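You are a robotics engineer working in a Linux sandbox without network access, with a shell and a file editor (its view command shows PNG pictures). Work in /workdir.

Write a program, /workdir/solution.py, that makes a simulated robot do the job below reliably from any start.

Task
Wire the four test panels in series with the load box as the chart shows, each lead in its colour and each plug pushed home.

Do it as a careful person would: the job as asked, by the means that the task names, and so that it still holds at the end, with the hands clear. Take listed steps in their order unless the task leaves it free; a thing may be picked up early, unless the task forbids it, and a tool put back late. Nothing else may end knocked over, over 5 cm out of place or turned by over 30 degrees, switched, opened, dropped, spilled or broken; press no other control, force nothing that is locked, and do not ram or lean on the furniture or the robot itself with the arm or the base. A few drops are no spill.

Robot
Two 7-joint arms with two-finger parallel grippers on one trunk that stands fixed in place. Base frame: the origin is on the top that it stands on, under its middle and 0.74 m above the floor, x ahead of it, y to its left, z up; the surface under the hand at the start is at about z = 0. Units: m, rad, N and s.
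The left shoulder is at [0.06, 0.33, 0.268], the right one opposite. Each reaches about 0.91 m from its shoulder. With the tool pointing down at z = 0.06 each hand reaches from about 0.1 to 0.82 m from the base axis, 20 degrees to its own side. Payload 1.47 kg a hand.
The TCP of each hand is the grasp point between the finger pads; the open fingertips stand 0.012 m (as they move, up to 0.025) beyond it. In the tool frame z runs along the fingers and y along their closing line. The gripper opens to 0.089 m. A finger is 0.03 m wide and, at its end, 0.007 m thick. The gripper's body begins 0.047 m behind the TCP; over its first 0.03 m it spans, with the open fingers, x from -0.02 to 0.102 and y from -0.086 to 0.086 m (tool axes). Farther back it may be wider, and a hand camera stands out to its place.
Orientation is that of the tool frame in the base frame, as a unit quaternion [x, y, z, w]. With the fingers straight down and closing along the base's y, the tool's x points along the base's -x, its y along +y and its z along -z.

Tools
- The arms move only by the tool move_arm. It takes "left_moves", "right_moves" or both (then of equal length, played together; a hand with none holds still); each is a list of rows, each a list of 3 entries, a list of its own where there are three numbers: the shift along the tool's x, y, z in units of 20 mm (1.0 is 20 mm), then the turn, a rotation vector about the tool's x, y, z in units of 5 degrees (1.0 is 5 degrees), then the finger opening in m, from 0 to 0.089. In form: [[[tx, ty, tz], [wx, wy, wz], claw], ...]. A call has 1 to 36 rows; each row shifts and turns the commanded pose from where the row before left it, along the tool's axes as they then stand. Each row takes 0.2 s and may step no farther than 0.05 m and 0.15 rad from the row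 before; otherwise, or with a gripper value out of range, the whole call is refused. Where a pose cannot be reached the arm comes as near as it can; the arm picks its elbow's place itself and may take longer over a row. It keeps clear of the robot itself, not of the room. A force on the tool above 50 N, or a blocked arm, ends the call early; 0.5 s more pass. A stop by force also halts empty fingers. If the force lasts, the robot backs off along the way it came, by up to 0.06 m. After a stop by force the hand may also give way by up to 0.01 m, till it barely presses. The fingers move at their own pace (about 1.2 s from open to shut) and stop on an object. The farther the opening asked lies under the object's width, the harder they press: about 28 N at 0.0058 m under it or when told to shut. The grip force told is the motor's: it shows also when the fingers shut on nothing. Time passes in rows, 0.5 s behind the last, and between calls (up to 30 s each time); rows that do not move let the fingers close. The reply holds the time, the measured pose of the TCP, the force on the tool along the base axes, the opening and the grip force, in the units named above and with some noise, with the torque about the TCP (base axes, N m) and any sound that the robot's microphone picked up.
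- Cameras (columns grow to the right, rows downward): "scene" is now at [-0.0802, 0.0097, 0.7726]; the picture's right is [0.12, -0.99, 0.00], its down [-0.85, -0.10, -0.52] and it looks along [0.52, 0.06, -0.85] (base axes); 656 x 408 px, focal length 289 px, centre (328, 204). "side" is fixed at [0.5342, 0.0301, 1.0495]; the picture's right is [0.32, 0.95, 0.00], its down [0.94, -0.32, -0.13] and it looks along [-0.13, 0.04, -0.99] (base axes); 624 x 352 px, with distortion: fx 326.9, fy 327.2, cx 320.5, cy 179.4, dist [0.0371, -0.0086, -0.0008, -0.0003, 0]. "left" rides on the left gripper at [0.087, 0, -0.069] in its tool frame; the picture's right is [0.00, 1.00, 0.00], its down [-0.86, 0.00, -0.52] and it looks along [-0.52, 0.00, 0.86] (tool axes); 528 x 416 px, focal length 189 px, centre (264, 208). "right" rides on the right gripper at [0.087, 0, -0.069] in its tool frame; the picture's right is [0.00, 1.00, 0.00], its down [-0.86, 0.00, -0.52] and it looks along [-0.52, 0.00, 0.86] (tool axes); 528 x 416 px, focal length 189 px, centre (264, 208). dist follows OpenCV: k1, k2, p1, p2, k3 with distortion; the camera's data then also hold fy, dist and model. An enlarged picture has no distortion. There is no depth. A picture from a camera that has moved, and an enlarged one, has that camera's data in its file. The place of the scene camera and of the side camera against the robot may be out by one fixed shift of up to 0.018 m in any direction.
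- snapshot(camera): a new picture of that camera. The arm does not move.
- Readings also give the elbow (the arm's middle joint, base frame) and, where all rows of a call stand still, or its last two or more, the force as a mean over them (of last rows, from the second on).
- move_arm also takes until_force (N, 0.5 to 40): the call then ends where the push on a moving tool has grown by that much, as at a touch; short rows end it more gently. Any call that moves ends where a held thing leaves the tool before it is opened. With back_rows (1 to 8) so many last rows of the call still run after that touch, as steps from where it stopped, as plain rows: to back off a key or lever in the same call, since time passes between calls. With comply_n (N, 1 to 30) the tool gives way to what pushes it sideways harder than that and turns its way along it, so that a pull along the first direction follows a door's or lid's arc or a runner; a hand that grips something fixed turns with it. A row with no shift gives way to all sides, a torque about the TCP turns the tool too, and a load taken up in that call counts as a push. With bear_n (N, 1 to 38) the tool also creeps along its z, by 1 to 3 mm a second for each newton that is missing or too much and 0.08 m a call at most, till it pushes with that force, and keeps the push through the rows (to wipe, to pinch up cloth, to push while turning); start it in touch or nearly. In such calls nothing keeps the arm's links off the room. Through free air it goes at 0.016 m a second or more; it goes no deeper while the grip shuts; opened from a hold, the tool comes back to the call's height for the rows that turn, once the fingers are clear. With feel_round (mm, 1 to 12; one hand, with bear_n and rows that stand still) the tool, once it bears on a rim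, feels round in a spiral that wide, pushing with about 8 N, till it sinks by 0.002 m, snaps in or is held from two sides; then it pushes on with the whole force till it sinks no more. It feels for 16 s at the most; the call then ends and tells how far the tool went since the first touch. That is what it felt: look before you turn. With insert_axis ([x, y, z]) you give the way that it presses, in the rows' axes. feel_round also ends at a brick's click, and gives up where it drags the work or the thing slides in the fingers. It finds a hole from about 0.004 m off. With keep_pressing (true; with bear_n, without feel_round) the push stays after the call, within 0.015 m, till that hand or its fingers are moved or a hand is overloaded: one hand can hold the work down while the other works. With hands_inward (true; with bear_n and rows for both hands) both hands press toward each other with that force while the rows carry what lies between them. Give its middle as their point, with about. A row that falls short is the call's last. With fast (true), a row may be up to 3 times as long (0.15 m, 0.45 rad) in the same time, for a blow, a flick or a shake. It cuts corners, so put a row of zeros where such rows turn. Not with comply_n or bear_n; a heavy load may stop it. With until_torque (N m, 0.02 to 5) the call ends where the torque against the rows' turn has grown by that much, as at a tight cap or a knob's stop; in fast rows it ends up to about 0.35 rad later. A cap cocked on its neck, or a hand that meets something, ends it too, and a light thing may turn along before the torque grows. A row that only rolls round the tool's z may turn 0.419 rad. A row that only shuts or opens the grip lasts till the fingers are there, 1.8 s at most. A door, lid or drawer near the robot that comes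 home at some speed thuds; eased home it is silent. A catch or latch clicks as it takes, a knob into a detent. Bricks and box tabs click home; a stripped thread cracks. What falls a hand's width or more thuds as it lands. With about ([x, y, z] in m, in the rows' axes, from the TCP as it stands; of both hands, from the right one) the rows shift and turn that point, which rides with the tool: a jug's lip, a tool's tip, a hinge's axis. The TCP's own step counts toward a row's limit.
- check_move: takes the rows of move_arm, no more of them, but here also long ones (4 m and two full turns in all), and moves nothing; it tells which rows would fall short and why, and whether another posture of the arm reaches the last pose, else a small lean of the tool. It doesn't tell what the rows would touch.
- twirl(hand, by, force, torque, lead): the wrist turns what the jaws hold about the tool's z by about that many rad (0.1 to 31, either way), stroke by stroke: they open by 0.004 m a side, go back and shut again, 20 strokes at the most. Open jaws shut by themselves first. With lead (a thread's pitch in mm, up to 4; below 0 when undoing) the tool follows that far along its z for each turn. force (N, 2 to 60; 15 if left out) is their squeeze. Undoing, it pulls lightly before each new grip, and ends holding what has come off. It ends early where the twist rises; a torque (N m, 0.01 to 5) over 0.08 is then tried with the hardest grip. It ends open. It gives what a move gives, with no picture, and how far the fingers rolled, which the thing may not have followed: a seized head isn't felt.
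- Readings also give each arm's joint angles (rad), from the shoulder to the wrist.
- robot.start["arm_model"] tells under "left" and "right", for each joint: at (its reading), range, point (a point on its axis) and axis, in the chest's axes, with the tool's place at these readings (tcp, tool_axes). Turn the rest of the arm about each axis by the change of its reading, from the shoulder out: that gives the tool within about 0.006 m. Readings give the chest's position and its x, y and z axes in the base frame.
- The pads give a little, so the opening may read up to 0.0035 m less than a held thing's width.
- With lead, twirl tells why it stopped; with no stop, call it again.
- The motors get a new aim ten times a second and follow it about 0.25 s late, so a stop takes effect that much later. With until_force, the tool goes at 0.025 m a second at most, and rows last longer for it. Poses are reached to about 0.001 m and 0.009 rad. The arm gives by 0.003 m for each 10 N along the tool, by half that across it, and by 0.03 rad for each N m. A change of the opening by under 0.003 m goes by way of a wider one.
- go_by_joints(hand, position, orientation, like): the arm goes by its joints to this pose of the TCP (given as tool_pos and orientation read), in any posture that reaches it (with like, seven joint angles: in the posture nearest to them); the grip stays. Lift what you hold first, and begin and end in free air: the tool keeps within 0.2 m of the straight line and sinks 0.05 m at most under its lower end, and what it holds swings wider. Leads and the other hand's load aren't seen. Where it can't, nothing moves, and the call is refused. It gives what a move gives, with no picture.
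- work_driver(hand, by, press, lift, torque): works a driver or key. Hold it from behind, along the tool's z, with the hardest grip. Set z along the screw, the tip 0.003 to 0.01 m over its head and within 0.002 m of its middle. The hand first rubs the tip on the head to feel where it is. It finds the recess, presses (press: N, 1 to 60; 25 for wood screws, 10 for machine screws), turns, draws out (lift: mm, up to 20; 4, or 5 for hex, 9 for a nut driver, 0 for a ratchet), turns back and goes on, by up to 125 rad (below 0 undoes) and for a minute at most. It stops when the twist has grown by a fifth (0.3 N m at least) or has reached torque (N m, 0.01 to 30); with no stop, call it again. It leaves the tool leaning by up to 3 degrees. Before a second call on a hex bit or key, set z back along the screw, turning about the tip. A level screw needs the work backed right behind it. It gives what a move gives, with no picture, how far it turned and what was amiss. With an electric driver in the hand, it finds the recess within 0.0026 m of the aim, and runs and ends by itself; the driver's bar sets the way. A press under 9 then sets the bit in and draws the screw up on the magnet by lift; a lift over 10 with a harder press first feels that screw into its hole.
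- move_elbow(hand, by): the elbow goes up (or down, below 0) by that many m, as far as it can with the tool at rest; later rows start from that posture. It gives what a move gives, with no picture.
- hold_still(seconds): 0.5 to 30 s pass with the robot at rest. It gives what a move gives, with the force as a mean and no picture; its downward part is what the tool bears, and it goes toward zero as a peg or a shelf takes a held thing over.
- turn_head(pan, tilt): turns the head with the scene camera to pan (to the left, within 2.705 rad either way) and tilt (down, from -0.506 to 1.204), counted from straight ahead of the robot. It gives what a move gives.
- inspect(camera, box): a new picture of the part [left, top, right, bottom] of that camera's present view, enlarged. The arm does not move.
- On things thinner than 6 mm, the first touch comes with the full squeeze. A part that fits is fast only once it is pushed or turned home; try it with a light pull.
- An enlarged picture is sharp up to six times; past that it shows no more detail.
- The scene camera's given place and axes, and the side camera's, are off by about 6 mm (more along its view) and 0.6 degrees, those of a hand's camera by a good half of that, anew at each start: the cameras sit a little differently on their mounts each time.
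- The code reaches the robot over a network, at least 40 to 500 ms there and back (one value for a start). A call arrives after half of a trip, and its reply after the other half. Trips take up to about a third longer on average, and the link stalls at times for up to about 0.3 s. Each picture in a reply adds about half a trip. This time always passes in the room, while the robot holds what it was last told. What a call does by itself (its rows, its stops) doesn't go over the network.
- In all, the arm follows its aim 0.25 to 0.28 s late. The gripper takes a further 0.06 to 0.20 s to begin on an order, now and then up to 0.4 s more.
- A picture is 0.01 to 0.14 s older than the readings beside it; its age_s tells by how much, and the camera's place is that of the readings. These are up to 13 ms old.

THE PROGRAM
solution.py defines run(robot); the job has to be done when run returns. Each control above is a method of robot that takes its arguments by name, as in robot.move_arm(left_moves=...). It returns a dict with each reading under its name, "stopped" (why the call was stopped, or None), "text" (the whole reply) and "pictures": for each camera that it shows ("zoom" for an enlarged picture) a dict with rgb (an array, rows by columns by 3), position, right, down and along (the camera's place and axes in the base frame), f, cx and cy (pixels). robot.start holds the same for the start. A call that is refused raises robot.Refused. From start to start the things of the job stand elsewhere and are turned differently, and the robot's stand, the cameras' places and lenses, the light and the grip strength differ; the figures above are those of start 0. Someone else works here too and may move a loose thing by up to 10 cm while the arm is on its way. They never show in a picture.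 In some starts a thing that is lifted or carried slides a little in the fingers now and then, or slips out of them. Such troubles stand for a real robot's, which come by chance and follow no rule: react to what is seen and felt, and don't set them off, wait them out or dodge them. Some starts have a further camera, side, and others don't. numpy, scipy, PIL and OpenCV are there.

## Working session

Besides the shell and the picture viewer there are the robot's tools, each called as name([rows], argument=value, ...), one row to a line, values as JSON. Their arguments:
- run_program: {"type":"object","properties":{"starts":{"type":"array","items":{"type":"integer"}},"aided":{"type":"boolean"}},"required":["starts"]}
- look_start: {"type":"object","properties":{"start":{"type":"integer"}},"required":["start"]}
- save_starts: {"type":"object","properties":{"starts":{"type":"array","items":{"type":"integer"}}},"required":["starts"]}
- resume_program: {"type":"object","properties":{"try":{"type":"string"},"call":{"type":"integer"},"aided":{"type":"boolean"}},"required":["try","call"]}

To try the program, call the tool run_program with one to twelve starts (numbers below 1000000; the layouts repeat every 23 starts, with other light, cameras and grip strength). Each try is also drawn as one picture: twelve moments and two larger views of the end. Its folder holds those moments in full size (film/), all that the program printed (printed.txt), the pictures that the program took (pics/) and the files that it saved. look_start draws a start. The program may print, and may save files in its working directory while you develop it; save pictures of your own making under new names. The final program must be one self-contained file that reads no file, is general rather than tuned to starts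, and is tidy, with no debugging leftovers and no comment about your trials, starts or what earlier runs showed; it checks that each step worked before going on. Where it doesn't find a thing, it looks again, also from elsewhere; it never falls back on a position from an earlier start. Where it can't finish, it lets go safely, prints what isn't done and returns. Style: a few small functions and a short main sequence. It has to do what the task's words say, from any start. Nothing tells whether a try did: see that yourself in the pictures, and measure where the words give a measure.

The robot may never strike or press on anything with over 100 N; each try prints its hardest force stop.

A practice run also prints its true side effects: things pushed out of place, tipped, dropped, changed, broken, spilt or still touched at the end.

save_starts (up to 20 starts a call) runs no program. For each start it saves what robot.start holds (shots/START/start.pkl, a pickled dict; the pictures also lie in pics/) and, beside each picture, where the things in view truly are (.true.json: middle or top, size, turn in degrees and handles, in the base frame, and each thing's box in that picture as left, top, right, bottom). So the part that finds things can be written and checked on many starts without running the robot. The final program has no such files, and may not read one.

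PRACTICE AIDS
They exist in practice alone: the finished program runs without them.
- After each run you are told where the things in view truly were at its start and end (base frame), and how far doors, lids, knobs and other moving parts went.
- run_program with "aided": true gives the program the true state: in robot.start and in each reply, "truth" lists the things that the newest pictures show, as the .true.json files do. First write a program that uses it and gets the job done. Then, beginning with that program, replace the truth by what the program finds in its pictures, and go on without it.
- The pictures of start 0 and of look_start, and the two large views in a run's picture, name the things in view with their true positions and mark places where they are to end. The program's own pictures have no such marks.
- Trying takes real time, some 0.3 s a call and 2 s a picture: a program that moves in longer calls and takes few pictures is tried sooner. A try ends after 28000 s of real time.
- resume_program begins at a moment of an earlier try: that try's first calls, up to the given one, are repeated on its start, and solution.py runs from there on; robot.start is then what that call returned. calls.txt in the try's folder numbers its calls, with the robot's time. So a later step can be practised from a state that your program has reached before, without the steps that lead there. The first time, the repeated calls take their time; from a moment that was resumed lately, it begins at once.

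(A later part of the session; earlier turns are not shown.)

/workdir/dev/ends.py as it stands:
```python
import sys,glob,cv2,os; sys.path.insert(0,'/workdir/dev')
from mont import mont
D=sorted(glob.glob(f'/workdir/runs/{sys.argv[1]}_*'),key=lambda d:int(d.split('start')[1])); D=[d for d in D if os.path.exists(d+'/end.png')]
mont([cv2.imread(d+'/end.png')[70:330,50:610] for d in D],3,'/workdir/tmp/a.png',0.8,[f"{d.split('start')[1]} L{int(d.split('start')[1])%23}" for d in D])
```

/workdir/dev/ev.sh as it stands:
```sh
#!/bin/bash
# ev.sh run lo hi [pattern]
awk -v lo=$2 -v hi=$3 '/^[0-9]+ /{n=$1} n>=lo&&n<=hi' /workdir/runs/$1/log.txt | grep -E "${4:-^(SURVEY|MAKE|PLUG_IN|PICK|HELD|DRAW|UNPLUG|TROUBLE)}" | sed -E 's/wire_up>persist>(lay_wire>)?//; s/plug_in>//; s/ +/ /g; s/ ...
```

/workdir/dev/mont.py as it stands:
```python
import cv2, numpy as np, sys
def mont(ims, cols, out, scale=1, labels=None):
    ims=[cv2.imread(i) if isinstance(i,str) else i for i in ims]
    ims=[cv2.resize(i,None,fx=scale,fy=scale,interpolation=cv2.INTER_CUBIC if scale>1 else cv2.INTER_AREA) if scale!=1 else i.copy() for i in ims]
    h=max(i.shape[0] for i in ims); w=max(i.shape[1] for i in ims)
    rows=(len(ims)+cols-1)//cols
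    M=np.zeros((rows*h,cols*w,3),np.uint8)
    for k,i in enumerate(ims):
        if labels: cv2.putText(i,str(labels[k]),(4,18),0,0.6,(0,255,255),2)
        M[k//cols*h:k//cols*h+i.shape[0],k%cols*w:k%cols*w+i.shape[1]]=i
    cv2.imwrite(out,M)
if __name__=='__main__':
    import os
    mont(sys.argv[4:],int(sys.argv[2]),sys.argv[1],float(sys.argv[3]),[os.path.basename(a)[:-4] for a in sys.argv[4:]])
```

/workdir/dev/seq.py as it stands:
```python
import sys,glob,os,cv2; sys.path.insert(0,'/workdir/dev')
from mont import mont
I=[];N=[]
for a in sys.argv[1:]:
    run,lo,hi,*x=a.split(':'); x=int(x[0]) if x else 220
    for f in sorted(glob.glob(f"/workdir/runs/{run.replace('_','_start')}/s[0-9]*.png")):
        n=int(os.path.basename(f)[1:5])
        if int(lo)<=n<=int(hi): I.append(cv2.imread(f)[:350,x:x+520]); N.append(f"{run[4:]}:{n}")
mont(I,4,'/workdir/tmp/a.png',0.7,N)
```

run_program(starts=[262,285,308,331,268,291,260,263,267,255,253,275])

```text
start 262: the program ran to its end; ended at 1964 s after 749 calls; force stops 0; side effects: none; picture: runs/030_start262/film.png
truly, at the start (base frame, m): red lead middle [0.201, 0.22, 0.003]; red plug middle [0.317, 0.28, 0.007], turned -90.0 degrees; red plug middle [0.317, 0.16, 0.007], turned -90.0 degrees; blue lead middle [0.28, 0.036, 0.005]; blue plug middle [0.38, 0.118, 0.007], turned -82.0 degrees; blue plug middle [0.406, -0.003, 0.007], turned -77.0 degrees; blue lead middle [0.268, 0.057, 0.003]; blue plug middle [0.397, 0.052, 0.007], turned -119.0 degrees; blue plug middle [0.339, -0.054, 0.007], turned -124.0 degrees; blue lead middle [0.271, -0.17, 0.003]; blue plug middle [0.381, -0.1, 0.007], turned -84.0 degrees; blue plug middle [0.392, -0.219, 0.007], turned -84.0 degrees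; black lead middle [0.341, -0.361, 0.003]; black plug middle [0.472, -0.354, 0.007], turned -114.0 degrees; black plug middle [0.423, -0.463, 0.007], turned -114.0 degrees
truly, at the end (base frame, m): red lead middle [0.359, 0.162, 0.02]; red plug middle [0.456, 0.297, 0.034], turned -90.0 degrees; red plug middle [0.456, 0.027, 0.034], turned -90.0 degrees; blue lead middle [0.359, 0.163, 0.017]; blue plug middle [0.456, 0.239, 0.034], turned -90.0 degrees; blue plug middle [0.456, 0.162, 0.034], turned -89.0 degrees; blue lead middle [0.376, 0.012, 0.015]; blue plug middle [0.456, 0.104, 0.034], turned -84.0 degrees; blue plug middle [0.456, -0.108, 0.034], turned -90.0 degrees; blue lead middle [0.353, -0.239, 0.027]; blue plug middle [0.456, -0.166, 0.034], turned -90.0 degrees; blue plug middle [0.456, -0.243, 0.034], turned -90.0 degrees; black lead middle [0.36, -0.164, 0.017]; black plug middle [0.456, -0.031, 0.034], turned -90.0 degrees; black plug middle [0.456, -0.301, 0.034], turned -90.0 degrees

start 285: the program ran to its end; ended at 976 s after 436 calls; force stops 0; side effects: none; picture: runs/030_start285/film.png
truly, at the start (base frame, m): red lead middle [0.201, 0.22, 0.003]; red plug middle [0.316, 0.28, 0.007], turned -90.0 degrees; red plug middle [0.317, 0.16, 0.007], turned -90.0 degrees; blue lead middle [0.28, 0.036, 0.005]; blue plug middle [0.38, 0.118, 0.007], turned -82.0 degrees; blue plug middle [0.406, -0.003, 0.007], turned -77.0 degrees; blue lead middle [0.268, 0.057, 0.003]; blue plug middle [0.397, 0.052, 0.007], turned -118.0 degrees; blue plug middle [0.339, -0.054, 0.007], turned -124.0 degrees; blue lead middle [0.271, -0.17, 0.003]; blue plug middle [0.381, -0.1, 0.007], turned -84.0 degrees;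 blue plug middle [0.392, -0.219, 0.007], turned -84.0 degrees; black lead middle [0.341, -0.36, 0.003]; black plug middle [0.472, -0.353, 0.007], turned -114.0 degrees; black plug middle [0.423, -0.463, 0.007], turned -114.0 degrees
truly, at the end (base frame, m): red lead middle [0.359, 0.162, 0.02]; red plug middle [0.456, 0.297, 0.034], turned -90.0 degrees; red plug middle [0.456, 0.027, 0.034], turned -90.0 degrees; blue lead middle [0.353, 0.167, 0.015]; blue plug middle [0.456, 0.239, 0.034], turned -90.0 degrees; blue plug middle [0.456, 0.162, 0.034], turned -90.0 degrees; blue lead middle [0.354, 0.009, 0.014]; blue plug middle [0.456, 0.104, 0.034], turned -90.0 degrees; blue plug middle [0.456, -0.108, 0.034], turned -90.0 degrees; blue lead middle [0.341, -0.202, 0.015]; blue plug middle [0.456, -0.166, 0.034], turned -90.0 degrees; blue plug middle [0.456, -0.243, 0.034], turned -90.0 degrees; black lead middle [0.359, -0.165, 0.021]; black plug middle [0.456, -0.031, 0.034], turned -90.0 degrees; black plug middle [0.456, -0.301, 0.034], turned -90.0 degrees

start 308: the program ran to its end; ended at 1094 s after 436 calls; force stops 0; side effects: none; picture: runs/030_start308/film.png
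truly, at the start (base frame, m): red lead middle [0.201, 0.22, 0.003]; red plug middle [0.316, 0.28, 0.007], turned -90.0 degrees; red plug middle [0.317, 0.16, 0.007], turned -90.0 degrees; blue lead middle [0.28, 0.036, 0.005]; blue plug middle [0.38, 0.118, 0.007], turned -82.0 degrees; blue plug middle [0.406, -0.003, 0.007], turned -77.0 degrees; blue lead middle [0.268, 0.057, 0.003]; blue plug middle [0.397, 0.052, 0.007], turned -118.0 degrees; blue plug middle [0.339, -0.054, 0.007], turned -124.0 degrees; blue lead middle [0.271, -0.17, 0.003]; blue plug middle [0.381, -0.1, 0.007], turned -84.0 degrees; blue plug middle [0.392, -0.219, 0.007], turned -84.0 degrees; black lead middle [0.341, -0.36, 0.003]; black plug middle [0.472, -0.353, 0.007], turned -114.0 degrees; black plug middle [0.423, -0.463, 0.007], turned -114.0 degrees
truly, at the end (base frame, m): red lead middle [0.359, 0.162, 0.019]; red plug middle [0.456, 0.297, 0.034], turned -90.0 degrees; red plug middle [0.456, 0.027, 0.034], turned -90.0 degrees; blue lead middle [0.357, 0.153, 0.017]; blue plug middle [0.456, 0.239, 0.034], turned -90.0 degrees; blue plug middle [0.456, 0.162, 0.034], turned -90.0 degrees; blue lead middle [0.362, 0.019, 0.012]; blue plug middle [0.456, 0.104, 0.034], turned -90.0 degrees; blue plug middle [0.456, -0.108, 0.034], turned -90.0 degrees; blue lead middle [0.341, -0.2, 0.015]; blue plug middle [0.456, -0.166, 0.034], turned -90.0 degrees; blue plug middle [0.456, -0.243, 0.034], turned -90.0 degrees; black lead middle [0.359, -0.166, 0.021]; black plug middle [0.456, -0.031, 0.034], turned -90.0 degrees; black plug middle [0.456, -0.301, 0.034], turned -90.0 degrees

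start 331: the program ran to its end; ended at 850 s after 383 calls; force stops 0; side effects: none; picture: runs/030_start331/film.png
truly, at the start (base frame, m): red lead middle [0.201, 0.22, 0.003]; red plug middle [0.316, 0.28, 0.007], turned -90.0 degrees; red plug middle [0.317, 0.16, 0.007], turned -90.0 degrees; blue lead middle [0.28, 0.036, 0.005]; blue plug middle [0.38, 0.118, 0.007], turned -82.0 degrees; blue plug middle [0.406, -0.003, 0.007], turned -77.0 degrees; blue lead middle [0.268, 0.057, 0.003]; blue plug middle [0.397, 0.052, 0.007], turned -118.0 degrees; blue plug middle [0.339, -0.054, 0.007], turned -124.0 degrees; blue lead middle [0.271, -0.17, 0.003]; blue plug middle [0.381, -0.1, 0.007], turned -84.0 degrees; blue plug middle [0.392, -0.219, 0.007], turned -84.0 degrees; black lead middle [0.341, -0.36, 0.003]; black plug middle [0.472, -0.353, 0.007], turned -114.0 degrees; black plug middle [0.423, -0.463, 0.007], turned -114.0 degrees
truly, at the end (base frame, m): red lead middle [0.359, 0.161, 0.02]; red plug middle [0.456, 0.297, 0.034], turned -90.0 degrees; red plug middle [0.456, 0.027, 0.034], turned -90.0 degrees; blue lead middle [0.355, 0.162, 0.017]; blue plug middle [0.456, 0.239, 0.034], turned -90.0 degrees; blue plug middle [0.456, 0.162, 0.034], turned -90.0 degrees; blue lead middle [0.351, 0.005, 0.015]; blue plug middle [0.456, 0.104, 0.034], turned -90.0 degrees; blue plug middle [0.456, -0.108, 0.034], turned -90.0 degrees; blue lead middle [0.341, -0.2, 0.015]; blue plug middle [0.456, -0.166, 0.034], turned -90.0 degrees; blue plug middle [0.456, -0.243, 0.034], turned -90.0 degrees; black lead middle [0.359, -0.166, 0.021]; black plug middle [0.456, -0.031, 0.034], turned -90.0 degrees; black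 plug middle [0.456, -0.301, 0.034], turned -90.0 degrees

start 268: the program ran to its end; ended at 859 s after 438 calls; force stops 0; side effects: none; picture: runs/030_start268/film.png
truly, at the start (base frame, m): red lead middle [0.283, 0.238, 0.003]; red plug middle [0.391, 0.311, 0.007], turned -82.0 degrees; red plug middle [0.406, 0.192, 0.007], turned -83.0 degrees; blue lead middle [0.248, 0.208, 0.004]; blue plug middle [0.38, 0.236, 0.007], turned -102.0 degrees; blue plug middle [0.341, 0.126, 0.007], turned -101.0 degrees; blue lead middle [0.277, -0.081, 0.004]; blue plug middle [0.408, -0.043, 0.007], turned -97.0 degrees; blue plug middle [0.373, -0.168, 0.007], turned -103.0 degrees; blue lead middle [0.284, -0.211, 0.003]; blue plug middle [0.378, -0.12, 0.007], turned -78.0 degrees; blue plug middle [0.412, -0.237, 0.007], turned -74.0 degrees; black lead middle [0.172, -0.204, 0.003]; black plug middle [0.299, -0.178, 0.007], turned -103.0 degrees; black plug middle [0.271, -0.283, 0.007], turned -102.0 degrees
truly, at the end (base frame, m): red lead middle [0.359, 0.162, 0.02]; red plug middle [0.456, 0.297, 0.034], turned -90.0 degrees; red plug middle [0.456, 0.027, 0.034], turned -90.0 degrees; blue lead middle [0.341, 0.2, 0.016]; blue plug middle [0.456, 0.239, 0.034], turned -90.0 degrees; blue plug middle [0.456, 0.162, 0.034], turned -90.0 degrees; blue lead middle [0.349, -0.002, 0.015]; blue plug middle [0.456, 0.104, 0.034], turned -90.0 degrees; blue plug middle [0.456, -0.108, 0.034], turned -90.0 degrees; blue lead middle [0.358, -0.174, 0.018]; blue plug middle [0.456, -0.166, 0.034], turned -90.0 degrees; blue plug middle [0.456, -0.243, 0.034], turned -90.0 degrees; black lead middle [0.36, -0.166, 0.018]; black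 plug middle [0.456, -0.031, 0.034], turned -89.0 degrees; black plug middle [0.456, -0.301, 0.034], turned -91.0 degrees

start 291: the program ran to its end; ended at 829 s after 410 calls; force stops 0; side effects: none; picture: runs/030_start291/film.png
truly, at the start (base frame, m): red lead middle [0.283, 0.238, 0.003]; red plug middle [0.391, 0.311, 0.007], turned -82.0 degrees; red plug middle [0.406, 0.192, 0.007], turned -83.0 degrees; blue lead middle [0.248, 0.208, 0.004]; blue plug middle [0.38, 0.236, 0.007], turned -102.0 degrees; blue plug middle [0.341, 0.126, 0.007], turned -101.0 degrees; blue lead middle [0.277, -0.081, 0.004]; blue plug middle [0.408, -0.043, 0.007], turned -97.0 degrees; blue plug middle [0.373, -0.168, 0.007], turned -103.0 degrees; blue lead middle [0.284, -0.211, 0.003]; blue plug middle [0.378, -0.12, 0.007], turned -78.0 degrees; blue plug middle [0.412, -0.237, 0.007], turned -74.0 degrees; black lead middle [0.172, -0.204, 0.003]; black plug middle [0.299, -0.178, 0.007], turned -103.0 degrees; black plug middle [0.271, -0.283, 0.007], turned -102.0 degrees
truly, at the end (base frame, m): red lead middle [0.359, 0.161, 0.02]; red plug middle [0.456, 0.297, 0.034], turned -90.0 degrees; red plug middle [0.456, 0.027, 0.034], turned -90.0 degrees; blue lead middle [0.341, 0.2, 0.016]; blue plug middle [0.456, 0.239, 0.034], turned -90.0 degrees; blue plug middle [0.456, 0.162, 0.034], turned -90.0 degrees; blue lead middle [0.349, -0.003, 0.015]; blue plug middle [0.456, 0.104, 0.034], turned -90.0 degrees; blue plug middle [0.456, -0.108, 0.034], turned -90.0 degrees; blue lead middle [0.341, -0.194, 0.014]; blue plug middle [0.456, -0.166, 0.034], turned -90.0 degrees; blue plug middle [0.456, -0.243, 0.034],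 turned -91.0 degrees; black lead middle [0.36, -0.166, 0.02]; black plug middle [0.456, -0.031, 0.034], turned -90.0 degrees; black plug middle [0.456, -0.301, 0.034], turned -90.0 degrees

start 260: the program ran to its end; ended at 839 s after 383 calls; force stops 0; side effects: none; picture: runs/030_start260/film.png
truly, at the start (base frame, m): red lead middle [0.305, 0.271, 0.003]; red plug middle [0.418, 0.336, 0.007], turned -87.0 degrees; red plug middle [0.424, 0.216, 0.007], turned -87.0 degrees; blue lead middle [0.225, 0.0, 0.005]; blue plug middle [0.319, 0.072, 0.007], turned -82.0 degrees; blue plug middle [0.36, -0.025, 0.007], turned -80.0 degrees; blue lead middle [0.272, -0.017, 0.003]; blue plug middle [0.403, 0.018, 0.007], turned -103.0 degrees; blue plug middle [0.368, -0.093, 0.007], turned -96.0 degrees; blue lead middle [0.232, -0.13, 0.003]; blue plug middle [0.362, -0.148, 0.007], turned -122.0 degrees; blue plug middle [0.293, -0.245, 0.007], turned -126.0 degrees; black lead middle [0.304, -0.401, 0.003]; black plug middle [0.424, -0.351, 0.007], turned -95.0 degrees; black plug middle [0.414, -0.471, 0.007], turned -95.0 degrees
truly, at the end (base frame, m): red lead middle [0.359, 0.112, 0.021]; red plug middle [0.456, 0.247, 0.034], turned -90.0 degrees; red plug middle [0.456, -0.023, 0.034], turned -90.0 degrees; blue lead middle [0.341, 0.15, 0.015]; blue plug middle [0.456, 0.189, 0.034], turned -90.0 degrees; blue plug middle [0.456, 0.112, 0.034], turned -90.0 degrees; blue lead middle [0.364, -0.076, 0.018]; blue plug middle [0.456, 0.054, 0.034], turned -90.0 degrees; blue plug middle [0.456, -0.158, 0.034], turned -90.0 degrees; blue lead middle [0.354, -0.243, 0.019]; blue plug middle [0.456, -0.216, 0.034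], turned -90.0 degrees; blue plug middle [0.456, -0.293, 0.034], turned -90.0 degrees; black lead middle [0.359, -0.216, 0.018]; black plug middle [0.456, -0.081, 0.034], turned -89.0 degrees; black plug middle [0.456, -0.351, 0.034], turned -90.0 degrees

start 263: the program ran to its end; ended at 1018 s after 452 calls; force stops 0; side effects: none; picture: runs/030_start263/film.png
truly, at the start (base frame, m): red lead middle [0.217, 0.466, 0.003]; red plug middle [0.338, 0.516, 0.007], turned -95.0 degrees; red plug middle [0.327, 0.396, 0.007], turned -95.0 degrees; blue lead middle [0.133, 0.186, 0.003]; blue plug middle [0.248, 0.248, 0.007], turned -89.0 degrees; blue plug middle [0.251, 0.128, 0.007], turned -89.0 degrees; blue lead middle [0.245, 0.125, 0.005]; blue plug middle [0.375, 0.157, 0.007], turned -110.0 degrees; blue plug middle [0.334, 0.044, 0.007], turned -110.0 degrees; blue lead middle [0.177, -0.041, 0.003]; blue plug middle [0.247, 0.07, 0.007], turned -60.0 degrees; blue plug middle [0.308, -0.034, 0.007], turned -60.0 degrees; black lead middle [0.241, -0.207, 0.003]; black plug middle [0.331, -0.113, 0.007], turned -71.0 degrees; black plug middle [0.37, -0.226, 0.007], turned -71.0 degrees
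truly, at the end (base frame, m): red lead middle [0.309, 0.262, 0.02]; red plug middle [0.406, 0.397, 0.034], turned -90.0 degrees; red plug middle [0.406, 0.127, 0.034], turned -90.0 degrees; blue lead middle [0.314, 0.276, 0.024]; blue plug middle [0.406, 0.339, 0.034], turned -90.0 degrees; blue plug middle [0.406, 0.262, 0.034], turned -90.0 degrees; blue lead middle [0.321, 0.123, 0.021]; blue plug middle [0.406, 0.204, 0.034], turned -138.0 degrees; blue plug middle [0.406, -0.008, 0.034], turned -91.0 degrees; blue lead middle [0.291, -0.1, 0.015]; blue plug middle [0.406, -0.066, 0.034], turned -90.0 degrees; blue plug middle [0.406, -0.143, 0.034], turned -90.0 degrees; black lead middle [0.309, -0.066, 0.021]; black plug middle [0.406, 0.069, 0.034], turned -90.0 degrees; black plug middle [0.406, -0.201, 0.034], turned -90.0 degrees

start 267: the program ran to its end; ended at 776 s after 375 calls; force stops 0; side effects: none; picture: runs/030_start267/film.png
truly, at the start (base frame, m): red lead middle [0.247, 0.315, 0.003]; red plug middle [0.376, 0.295, 0.007], turned -126.0 degrees; red plug middle [0.305, 0.198, 0.007], turned -127.0 degrees; blue lead middle [0.295, 0.164, 0.003]; blue plug middle [0.384, 0.229, 0.007], turned -73.0 degrees; blue plug middle [0.419, 0.114, 0.007], turned -73.0 degrees; blue lead middle [0.277, -0.125, 0.004]; blue plug middle [0.377, -0.042, 0.007], turned -77.0 degrees; blue plug middle [0.403, -0.159, 0.007], turned -77.0 degrees; blue lead middle [0.298, -0.177, 0.003]; blue plug middle [0.415, -0.119, 0.007], turned -90.0 degrees; blue plug middle [0.414, -0.239, 0.007], turned -90.0 degrees; black lead middle [0.267, -0.371, 0.003]; black plug middle [0.362, -0.281, 0.007], turned -73.0 degrees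; black plug middle [0.396, -0.396, 0.007], turned -73.0 degrees
truly, at the end (base frame, m): red lead middle [0.359, 0.161, 0.02]; red plug middle [0.456, 0.297, 0.034], turned -90.0 degrees; red plug middle [0.456, 0.027, 0.034], turned -90.0 degrees; blue lead middle [0.353, 0.224, 0.016]; blue plug middle [0.456, 0.239, 0.034], turned -90.0 degrees; blue plug middle [0.456, 0.162, 0.034], turned -90.0 degrees; blue lead middle [0.349, -0.003, 0.015]; blue plug middle [0.456, 0.104, 0.034], turned -90.0 degrees; blue plug middle [0.456, -0.108, 0.034], turned -90.0 degrees; blue lead middle [0.385, -0.156, 0.027]; blue plug middle [0.456, -0.166, 0.034], turned -90.0 degrees; blue plug middle [0.456, -0.243, 0.034], turned -90.0 degrees; black lead middle [0.361, -0.165, 0.017]; black plug middle [0.456, -0.031, 0.034], turned -90.0 degrees; black plug middle [0.456, -0.301, 0.034], turned -90.0 degrees

start 255: the program ran to its end; ended at 784 s after 346 calls; force stops 0; side effects: none; picture: runs/030_start255/film.png
truly, at the start (base frame, m): red lead middle [0.221, 0.425, 0.003]; red plug middle [0.35, 0.445, 0.007], turned -108.0 degrees; red plug middle [0.312, 0.332, 0.007], turned -108.0 degrees; blue lead middle [0.16, 0.163, 0.003]; blue plug middle [0.279, 0.216, 0.007], turned -93.0 degrees; blue plug middle [0.272, 0.096, 0.007], turned -93.0 degrees; blue lead middle [0.177, 0.024, 0.003]; blue plug middle [0.306, 0.049, 0.007], turned -106.0 degrees; blue plug middle [0.27, -0.066, 0.007], turned -101.0 degrees; blue lead middle [0.153, -0.079, 0.004]; blue plug middle [0.255, 0.0, 0.007], turned -81.0 degrees; blue plug middle [0.279, -0.119, 0.007], turned -79.0 degrees; black lead middle [0.24, -0.436, 0.003];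 black plug middle [0.321, -0.333, 0.007], turned -66.0 degrees; black plug middle [0.37, -0.443, 0.007], turned -66.0 degrees
truly, at the end (base frame, m): red lead middle [0.259, 0.162, 0.021]; red plug middle [0.356, 0.297, 0.034], turned -90.0 degrees; red plug middle [0.356, 0.027, 0.034], turned -90.0 degrees; blue lead middle [0.241, 0.197, 0.015]; blue plug middle [0.356, 0.239, 0.034], turned -90.0 degrees; blue plug middle [0.356, 0.162, 0.034], turned -90.0 degrees; blue lead middle [0.249, -0.001, 0.015]; blue plug middle [0.356, 0.104, 0.034], turned -90.0 degrees; blue plug middle [0.356, -0.108, 0.034], turned -90.0 degrees; blue lead middle [0.241, -0.2, 0.015]; blue plug middle [0.356, -0.166, 0.034], turned -90.0 degrees; blue plug middle [0.356, -0.243, 0.034], turned -90.0 degrees; black lead middle [0.259, -0.166, 0.021]; black plug middle [0.356, -0.031, 0.034], turned -90.0 degrees; black plug middle [0.356, -0.301, 0.034], turned -90.0 degrees

start 253: the program ran to its end; ended at 924 s after 430 calls; force stops 0; side effects: none; picture: runs/030_start253/film.png
truly, at the start (base frame, m): red lead middle [0.327, 0.492, 0.003]; red plug middle [0.457, 0.488, 0.007], turned -119.0 degrees; red plug middle [0.399, 0.383, 0.007], turned -119.0 degrees; blue lead middle [0.246, 0.163, 0.003]; blue plug middle [0.377, 0.165, 0.007], turned -116.0 degrees; blue plug middle [0.324, 0.058, 0.007], turned -116.0 degrees; blue lead middle [0.292, 0.078, 0.004]; blue plug middle [0.416, 0.111, 0.007], turned -101.0 degrees; blue plug middle [0.394, -0.006, 0.007], turned -103.0 degrees; blue lead middle [0.236, -0.16, 0.003]; blue plug middle [0.346, -0.08, 0.007], turned -78.0 degrees; blue plug middle [0.357, -0.2, 0.007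], turned -84.0 degrees; black lead middle [0.253, -0.163, 0.005]; black plug middle [0.379, -0.155, 0.007], turned -113.0 degrees; black plug middle [0.34, -0.263, 0.007], turned -115.0 degrees
truly, at the end (base frame, m): red lead middle [0.359, 0.212, 0.022]; red plug middle [0.456, 0.347, 0.034], turned -90.0 degrees; red plug middle [0.456, 0.077, 0.034], turned -90.0 degrees; blue lead middle [0.349, 0.222, 0.016]; blue plug middle [0.456, 0.289, 0.034], turned -90.0 degrees; blue plug middle [0.456, 0.212, 0.034], turned -90.0 degrees; blue lead middle [0.355, 0.067, 0.017]; blue plug middle [0.456, 0.154, 0.034], turned -90.0 degrees; blue plug middle [0.456, -0.058, 0.034], turned -90.0 degrees; blue lead middle [0.366, -0.179, 0.038]; blue plug middle [0.456, -0.116, 0.034], turned -90.0 degrees; blue plug middle [0.456, -0.193, 0.034], turned -90.0 degrees; black lead middle [0.363, -0.125, 0.038]; black plug middle [0.456, 0.019, 0.034], turned -90.0 degrees; black plug middle [0.456, -0.251, 0.034], turned -90.0 degrees

start 275: the program ran to its end; ended at 990 s after 483 calls; force stops 0; side effects: none; picture: runs/030_start275/film.png
truly, at the start (base frame, m): red lead middle [0.28, 0.279, 0.003]; red plug middle [0.337, 0.396, 0.007], turned -53.0 degrees; red plug middle [0.409, 0.3, 0.007], turned -53.0 degrees; blue lead middle [0.214, 0.064, 0.003]; blue plug middle [0.326, 0.141, 0.007], turned -83.0 degrees; blue plug middle [0.33, 0.017, 0.007], turned -77.0 degrees; blue lead middle [0.239, -0.02, 0.004]; blue plug middle [0.357, 0.063, 0.007], turned -75.0 degrees; blue plug middle [0.342, -0.042, 0.007], turned -64.0 degrees; blue lead middle [0.27, -0.133, 0.004]; blue plug middle [0.386, -0.109, 0.007],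 turned -113.0 degrees; blue plug middle [0.374, -0.226, 0.007], turned -110.0 degrees; black lead middle [0.273, -0.364, 0.003]; black plug middle [0.382, -0.291, 0.007], turned -83.0 degrees; black plug middle [0.396, -0.41, 0.007], turned -83.0 degrees
truly, at the end (base frame, m): red lead middle [0.359, 0.162, 0.02]; red plug middle [0.456, 0.297, 0.034], turned -90.0 degrees; red plug middle [0.456, 0.027, 0.034], turned -90.0 degrees; blue lead middle [0.342, 0.194, 0.014]; blue plug middle [0.456, 0.239, 0.034], turned -90.0 degrees; blue plug middle [0.456, 0.162, 0.034], turned -90.0 degrees; blue lead middle [0.35, -0.001, 0.015]; blue plug middle [0.456, 0.104, 0.034], turned -90.0 degrees; blue plug middle [0.456, -0.108, 0.034], turned -90.0 degrees; blue lead middle [0.386, -0.147, 0.023]; blue plug middle [0.456, -0.166, 0.034], turned -90.0 degrees; blue plug middle [0.456, -0.243, 0.034], turned -90.0 degrees; black lead middle [0.361, -0.165, 0.016]; black plug middle [0.456, -0.031, 0.034], turned -90.0 degrees; black plug middle [0.456, -0.301, 0.034], turned -90.0 degrees
```

```bash
cd /workdir && python3 dev/sum.py 030; python3 dev/ends.py 030
```

```text
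253 ends: calls 430 real 1408 cpu 194 F23 ey0.58 out (-0.8, 0.9) MAKE WAY [36, 52]; the plug has shifted in the fingers [273]; DRAW OUT [282]; REPUSH [362, 382, 401, 420]
255 ends: calls 346 real 1182 cpu 159 F21 ey0.48 out (-0.5, 0.3) REPUSH [314, 336]
260 ends: calls 383 real 1293 cpu 185 F22 ey0.44 out (-1.5, 0.5) MAKE WAY [32]; DRAW OUT [164]; REPUSH [317, 329, 362]
262 ends: calls 749 real 2873 cpu 468 F22 ey0.44 out (-1.0, 0.8) MAKE WAY [32, 46]; a lead got caught while it was carried [167, 210, 233, 256, 299]+1; DRAW OUT [181, 199, 224, 247, 270]+8; the fingers did not get hold of one cabl [185, 275, 512]; the fingers met something on their way t [503]; the plug has shifted in the fingers [539, 651]; REPUSH [585, 598, 615, 627, 696]+1; BUDGET [749]
263 ends: calls 452 real 1524 cpu 245 F23 ey0.45 out (-0.7, 0.1) MAKE WAY [36, 50]; DRAW OUT [228, 247]; a lead got caught while it was carried [256]; REPUSH [405]
267 ends: calls 375 real 1277 cpu 172 F21 ey0.42 out (-3.6, 0.4) MAKE WAY [32, 46]; REPUSH [324, 365]
268 ends: calls 438 real 1371 cpu 192 F23 ey0.44 out (-0.8, 0.5) MAKE WAY [32, 46, 64, 67]; no arm gets there [64, 67]; DRAW OUT [295]; REPUSH [343, 357, 382, 404, 419]
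275 ends: calls 483 real 1625 cpu 213 F22 ey0.47 out (-0.6, 0.5) a plug has come out of its socket [186]; DRAW OUT [192, 214, 244]; the fingers met something on their way t [210]; a lead got caught while it was carried [237]; REPUSH [389, 402, 419, 440, 462]
285 ends: calls 436 real 1415 cpu 181 F22 ey0.41 out (-0.4, 0.5) MAKE WAY [32, 45]; DRAW OUT [247]; REPUSH [315, 333, 345, 362, 376]+3
291 ends: calls 410 real 1348 cpu 192 F22 ey0.62 out (-0.4, 0.3) MAKE WAY [32, 46, 64, 67]; no arm gets there [64, 67]; a plug did not come free of the cable ov [280]; DRAW OUT [286]; REPUSH [331, 344, 368, 389]
308 ends: calls 436 real 1551 cpu 207 F22 ey0.46 out (-0.7, 0.7) MAKE WAY [32, 46]; a lead got caught while it was carried [168, 185]; DRAW OUT [175, 309]; the plug has shifted in the fingers [234]; REPUSH [377, 390]
331 ends: calls 383 real 1362 cpu 185 F23 ey0.42 out (-0.6, 0.3) MAKE WAY [32, 46]; DRAW OUT [248]; REPUSH [322, 353, 373]
```

View /workdir/tmp/a.png

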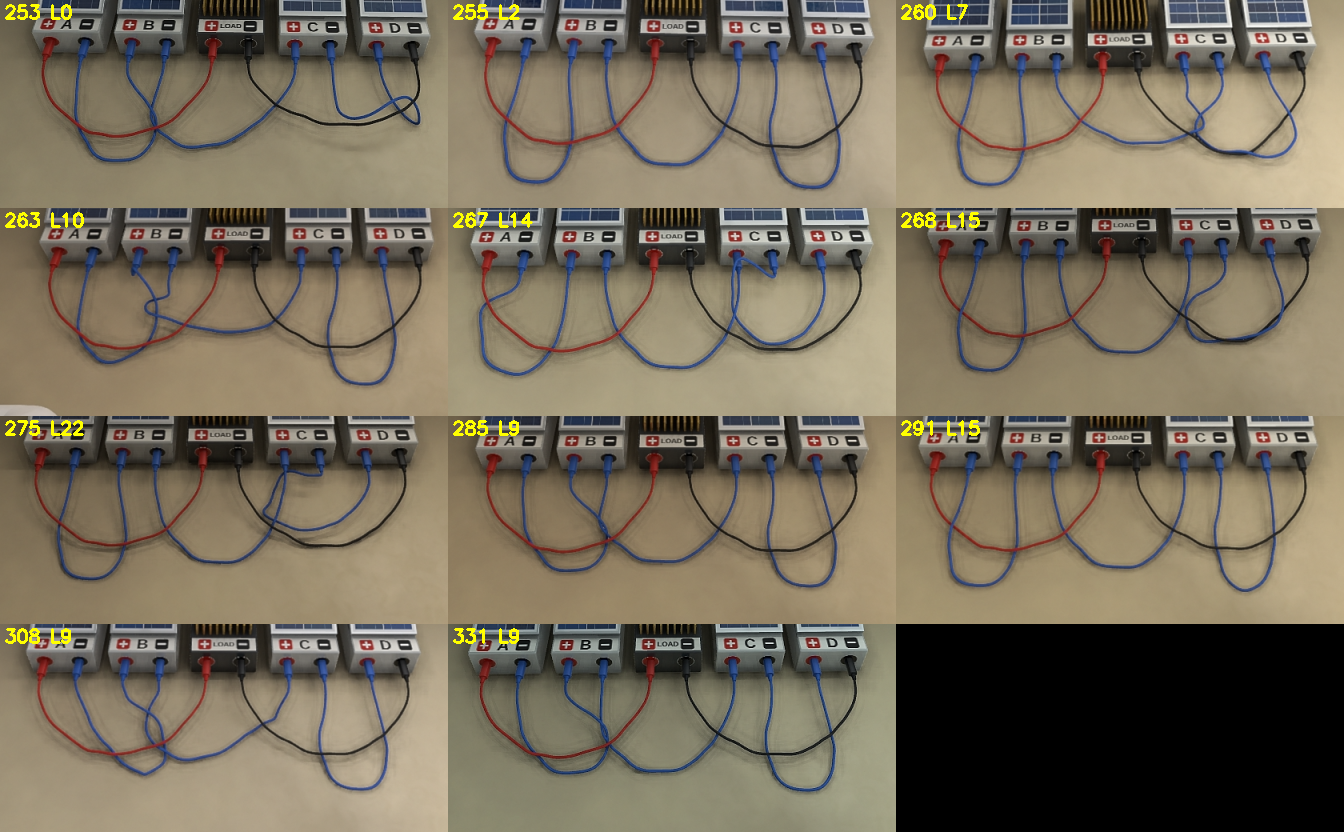

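```bash
cd /workdir && dev/ev.sh 030_start262 150 700 '^(SURVEY|MAKE|PLUG_IN|PICK|DRAW|UNPLUG|TROUBLE)' 120; python3 dev/seq.py 030_262:150:570:170
```

```text
SURVEY 153 [1-2 c5 L388 m21] [8-7 c6 L388 m38] [1.35-1.25 c7 L384 m21] 
SURVEY 156 [1-2 c5 L388 m21] [8-7 c6 L388 m38] [1.35-1.25 c7 L384 m21] 
PLUG_IN blue [0.4025 0.1493] 2 -> 6
PICK 158 score 1.22 (-0.024, 0.0, 0.049) 
TROUBLE a lead got caught while it was carried
SURVEY 174 [1-2 c8 L380 m31] [8-7 c6 L388 m38] [1.25-x c5 L384 m31] 
SURVEY 177 [1-2 c7 L388 m36] [8-7 c8 L376 m35] [1.24-x c5 L384 m39] [1.13-x c37 L384 m40] extra [1.03]
SURVEY 181 [1-2 c8 L392 m33] [8-7 c7 L392 m37] [1.30-x c6 L384 m33] 
PLUG_IN blue [0.3892 0.0663] -106 -> 3
DRAW OUT 10 [0.4082 0.1315] -1.8239055863046283
TROUBLE the fingers did not get hold of one cable
SURVEY 191 [1-2 c6 L388 m31] [8-7 c7 L384 m36] [1.25-x c5 L384 m31] 
SURVEY 195 [1-2 c6 L384 m32] [8-7 c8 L376 m36] [1.24-x c5 L384 m32] [1.22-x c37 L384 m39] extra [1.03]
SURVEY 199 [1-2 c7 L388 m27] [8-7 c7 L392 m37] [1.29-x c6 L384 m27] 
PLUG_IN blue [ 0.5773 -0.356] -4 -> 6
DRAW OUT 52 [ 0.4067 -0.2484] 0.07439563881480682
TROUBLE a lead got caught while it was carried
SURVEY 217 [1-2 c6 L388 m31] [8-7 c6 L388 m38] [1.25-x c5 L384 m31] 
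SURVEY 220 [1-2 c6 L384 m31] [8-7 c8 L376 m36] [1.24-x c5 L384 m31] [1.12-x c36 L384 m39] extra [1.02]
SURVEY 224 [1-2 c7 L388 m28] [8-7 c7 L392 m36] [1.29-x c6 L384 m28] 
PLUG_IN blue [ 0.576 -0.3568] -4 -> 6
DRAW OUT 52 [ 0.4067 -0.2479] 0.0938870730970891
TROUBLE a lead got caught while it was carried
SURVEY 240 [1-2 c6 L388 m31] [8-7 c6 L384 m37] [1.25-x c5 L384 m31] 
SURVEY 243 [1-2 c6 L384 m32] [8-7 c8 L376 m35] [1.23-x c5 L384 m32] [1.15-x c36 L384 m39] extra [1.01]
SURVEY 247 [1-2 c7 L388 m28] [8-7 c7 L388 m37] [1.29-x c5 L384 m28] 
PLUG_IN blue [ 0.2695 -0.1732] 90 -> 3
DRAW OUT 28 [ 0.3472 -0.2539] 0.06690593921058552
TROUBLE a lead got caught while it was carried
SURVEY 263 [1-2 c6 L388 m31] [8-7 c18 L384 m29] [1.24-x c5 L384 m31] 
SURVEY 266 [1-2 c6 L384 m31] [8-7 c22 L364 m28] [1.24-x c5 L384 m31] [1.16-x c45 L384 m39] extra [1.02]
SURVEY 270 [1-2 c6 L388 m27] [8-7 c22 L396 m28] [1.28-x c5 L384 m27] 
PLUG_IN blue [0.3894 0.0659] -106 -> 3
DRAW OUT 34 [0.3937 0.2206] -0.8072869205028042
TROUBLE the fingers did not get hold of one cable
SURVEY 281 [1-2 c6 L388 m29] [8-7 c19 L384 m28] [1.25-x c5 L384 m29] 
SURVEY 285 [1-2 c6 L384 m29] [8-7 c20 L368 m28] [1.25-x c5 L384 m29] [1.15-x c45 L384 m39] extra [1.04]
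SURVEY 289 [1-2 c6 L388 m28] [8-7 c21 L396 m27] [1.29-x c6 L384 m28] 
PLUG_IN blue [ 0.5775 -0.3563] -3 -> 6
DRAW OUT 54 [ 0.3999 -0.2448] 0.42022250994728605
TROUBLE a lead got caught while it was carried
SURVEY 306 [1-2 c6 L388 m29] [8-7 c18 L364 m29] [1.25-x c5 L384 m29] 
SURVEY 309 [1-2 c6 L384 m29] [8-7 c17 L364 m29] [1.24-x c5 L384 m29] [1.05-x c38 L384 m39] 
SURVEY 313 [1-2 c6 L388 m28] [8-7 c23 L364 m27] [1.29-x c6 L384 m28] 
PLUG_IN blue [ 0.577 -0.3557] -3 -> 6
DRAW OUT 66 [ 0.3068 -0.2711] -0.8864492949219498
SURVEY 327 [1-2 c6 L388 m29] [8-7 c19 L364 m29] [1.24-x c5 L384 m29] 
SURVEY 330 [1-2 c6 L384 m29] [8-7 c18 L364 m29] [1.24-x c5 L384 m29] [1.18-x c42 L384 m39] extra [1.02]
SURVEY 334 [1-2 c6 L388 m28] [8-7 c22 L364 m27] [1.29-x c6 L384 m28] 
PLUG_IN blue [ 0.2792 -0.2025] 109 -> 3
DRAW OUT 4 [ 0.2924 -0.2402] 1.970642703078667
SURVEY 349 [1-2 c6 L388 m29] [8-7 c45 L340 m22] [1.24-x c6 L384 m29] 
SURVEY 352 [1-2 c6 L384 m29] [8-7 c26 L356 m26] [1.24-x c5 L384 m29] [1.07-x c48 L364 m40] extra [1.03]
SURVEY 356 [1-2 c6 L388 m28] [8-7 c74 L316 m18] [1.29-x c5 L384 m28] 
PLUG_IN blue [ 0.2556 -0.2551] 155 -> 3
DRAW OUT 8 [ 0.3077 -0.275] 2.8848813616635147
TROUBLE a lead got caught while it was carried
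SURVEY 372 [1-2 c6 L388 m29] [8-7 c28 L368 m26] [1.25-x c6 L384 m29] 
SURVEY 375 [1-2 c6 L384 m29] [8-7 c28 L388 m26] [1.23-x c5 L384 m29] [1.11-x c52 L376 m39] 
SURVEY 379 [1-2 c6 L388 m28] [8-7 c130 L292 m14] [1.29-x c5 L384 m28] 
PLUG_IN blue [0.3888 0.0669] -107 -> 3
DRAW OUT 10 [0.4078 0.1321] -1.8213854928212874
SURVEY 392 [1-2 c6 L384 m21] [8-7 c28 L368 m26] [1.33-x c12 L384 m0] [1.23-x c15 L376 m0] extra [1.22]
SURVEY 396 [1-2 c6 L380 m32] [8-7 c29 L384 m25] [1.33-x c11 L384 m12] [1.28-x c28 L372 m12] extra [1.21, 1.17]
SURVEY 400 [1-2 c6 L384 m21] [8-7 c58 L340 m17] [1.35-1.23 c103 L296 m0] extra [1.14]
PLUG_IN blue [0.3394 0.0676] -46 -> 6
PICK 402 score 1.36 (0.0, 0.0, 0.0) 
SURVEY 420 [1.43-1.41 c7 L384 m21] 
PLUG_IN red [0.3431 0.3069] 8 -> 4
PICK 422 score 1.41 (0.0, 0.0, 0.0) 
SURVEY 440 [4-1.42 c3 L392 m27] 
PLUG_IN red [0.3282 0.3219] 72 -> 0
PICK 442 score 1.40 (0.0, 0.0, 0.0) 
SURVEY 462 [4-0 c5 L396 m39] 
SURVEY 466 [1.27-1.24 c7 L384 m22] 
PLUG_IN black [ 0.4614 -0.3476] -24 -> 5
DRAW OUT 4 [ 0.4209 -0.3304] -0.40221389734341484
SURVEY 478 [1.24-1.21 c5 L384 m24] 
PLUG_IN black [ 0.388 -0.361] 0 -> 5
PICK 480 score 1.26 (0.0, 0.0, 0.0) 
SURVEY 498 [5-1.20 c5 L392 m25] 
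PLUG_IN black [ 0.3693 -0.322] -61 -> 9
PICK 500 score 1.23 (0.004, 0.0, 0.0) 
TROUBLE the fingers met something on their way to a plug
SURVEY 507 [5-1.28 c4 L392 m25] 
PLUG_IN black [ 0.3694 -0.3232] -60 -> 9
DRAW OUT 10 [ 0.3353 -0.2645] -1.0141172373133134
TROUBLE the fingers did not get hold of one cable
SURVEY 518 [5-1.20 c5 L392 m25] 
PLUG_IN black [ 0.3687 -0.3165] -72 -> 9
PICK 520 score 1.24 (0.008, 0.0, 0.0) 
TROUBLE the plug has shifted in the fingers
SURVEY 542 [5-1.13 c4 L388 m25] 
PLUG_IN black [ 0.3601 -0.2625] -36 -> 9
DRAW OUT 22 [ 0.2759 -0.1835] -0.9166499348782001
SURVEY 554 [5-1.32 c5 L384 m25] 
PLUG_IN black [ 0.3505 -0.2141] -45 -> 9
PICK 556 score 1.35 (0.0, 0.0, 0.0) 
SURVEY 574 [5-9 c6 L396 m37] 
SURVEY 577 [1-2 c13 L392 m17] [8-7 c36 L364 m24] [6-1.31 c127 L292 m0] 
SURVEY 606 [1-2 c13 L388 m17] [8-7 c35 L364 m24] [6-1.29 c125 L292 m0] 
SURVEY 635 [1-2 c13 L388 m17] [8-7 c37 L360 m23] [6-1.30 c125 L292 m0] 
PLUG_IN blue [0.3779 0.1212] 156 -> 3
PICK 637 score 1.25 (0.016, 0.0, 0.0) 
TROUBLE the plug has shifted in the fingers
SURVEY 654 [1-2 c13 L388 m28] [8-7 c36 L360 m23] [6-1.40 c52 L328 m6] 
PLUG_IN blue [0.3521 0.164] 59 -> 3
PICK 657 score 1.39 (0.0, 0.0, 0.0) 
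SURVEY 675 [1-2 c13 L388 m32] [8-7 c39 L360 m23] [6-3 c95 L324 m18] 
SURVEY 686 [4-0 c5 L400 m38] 
```

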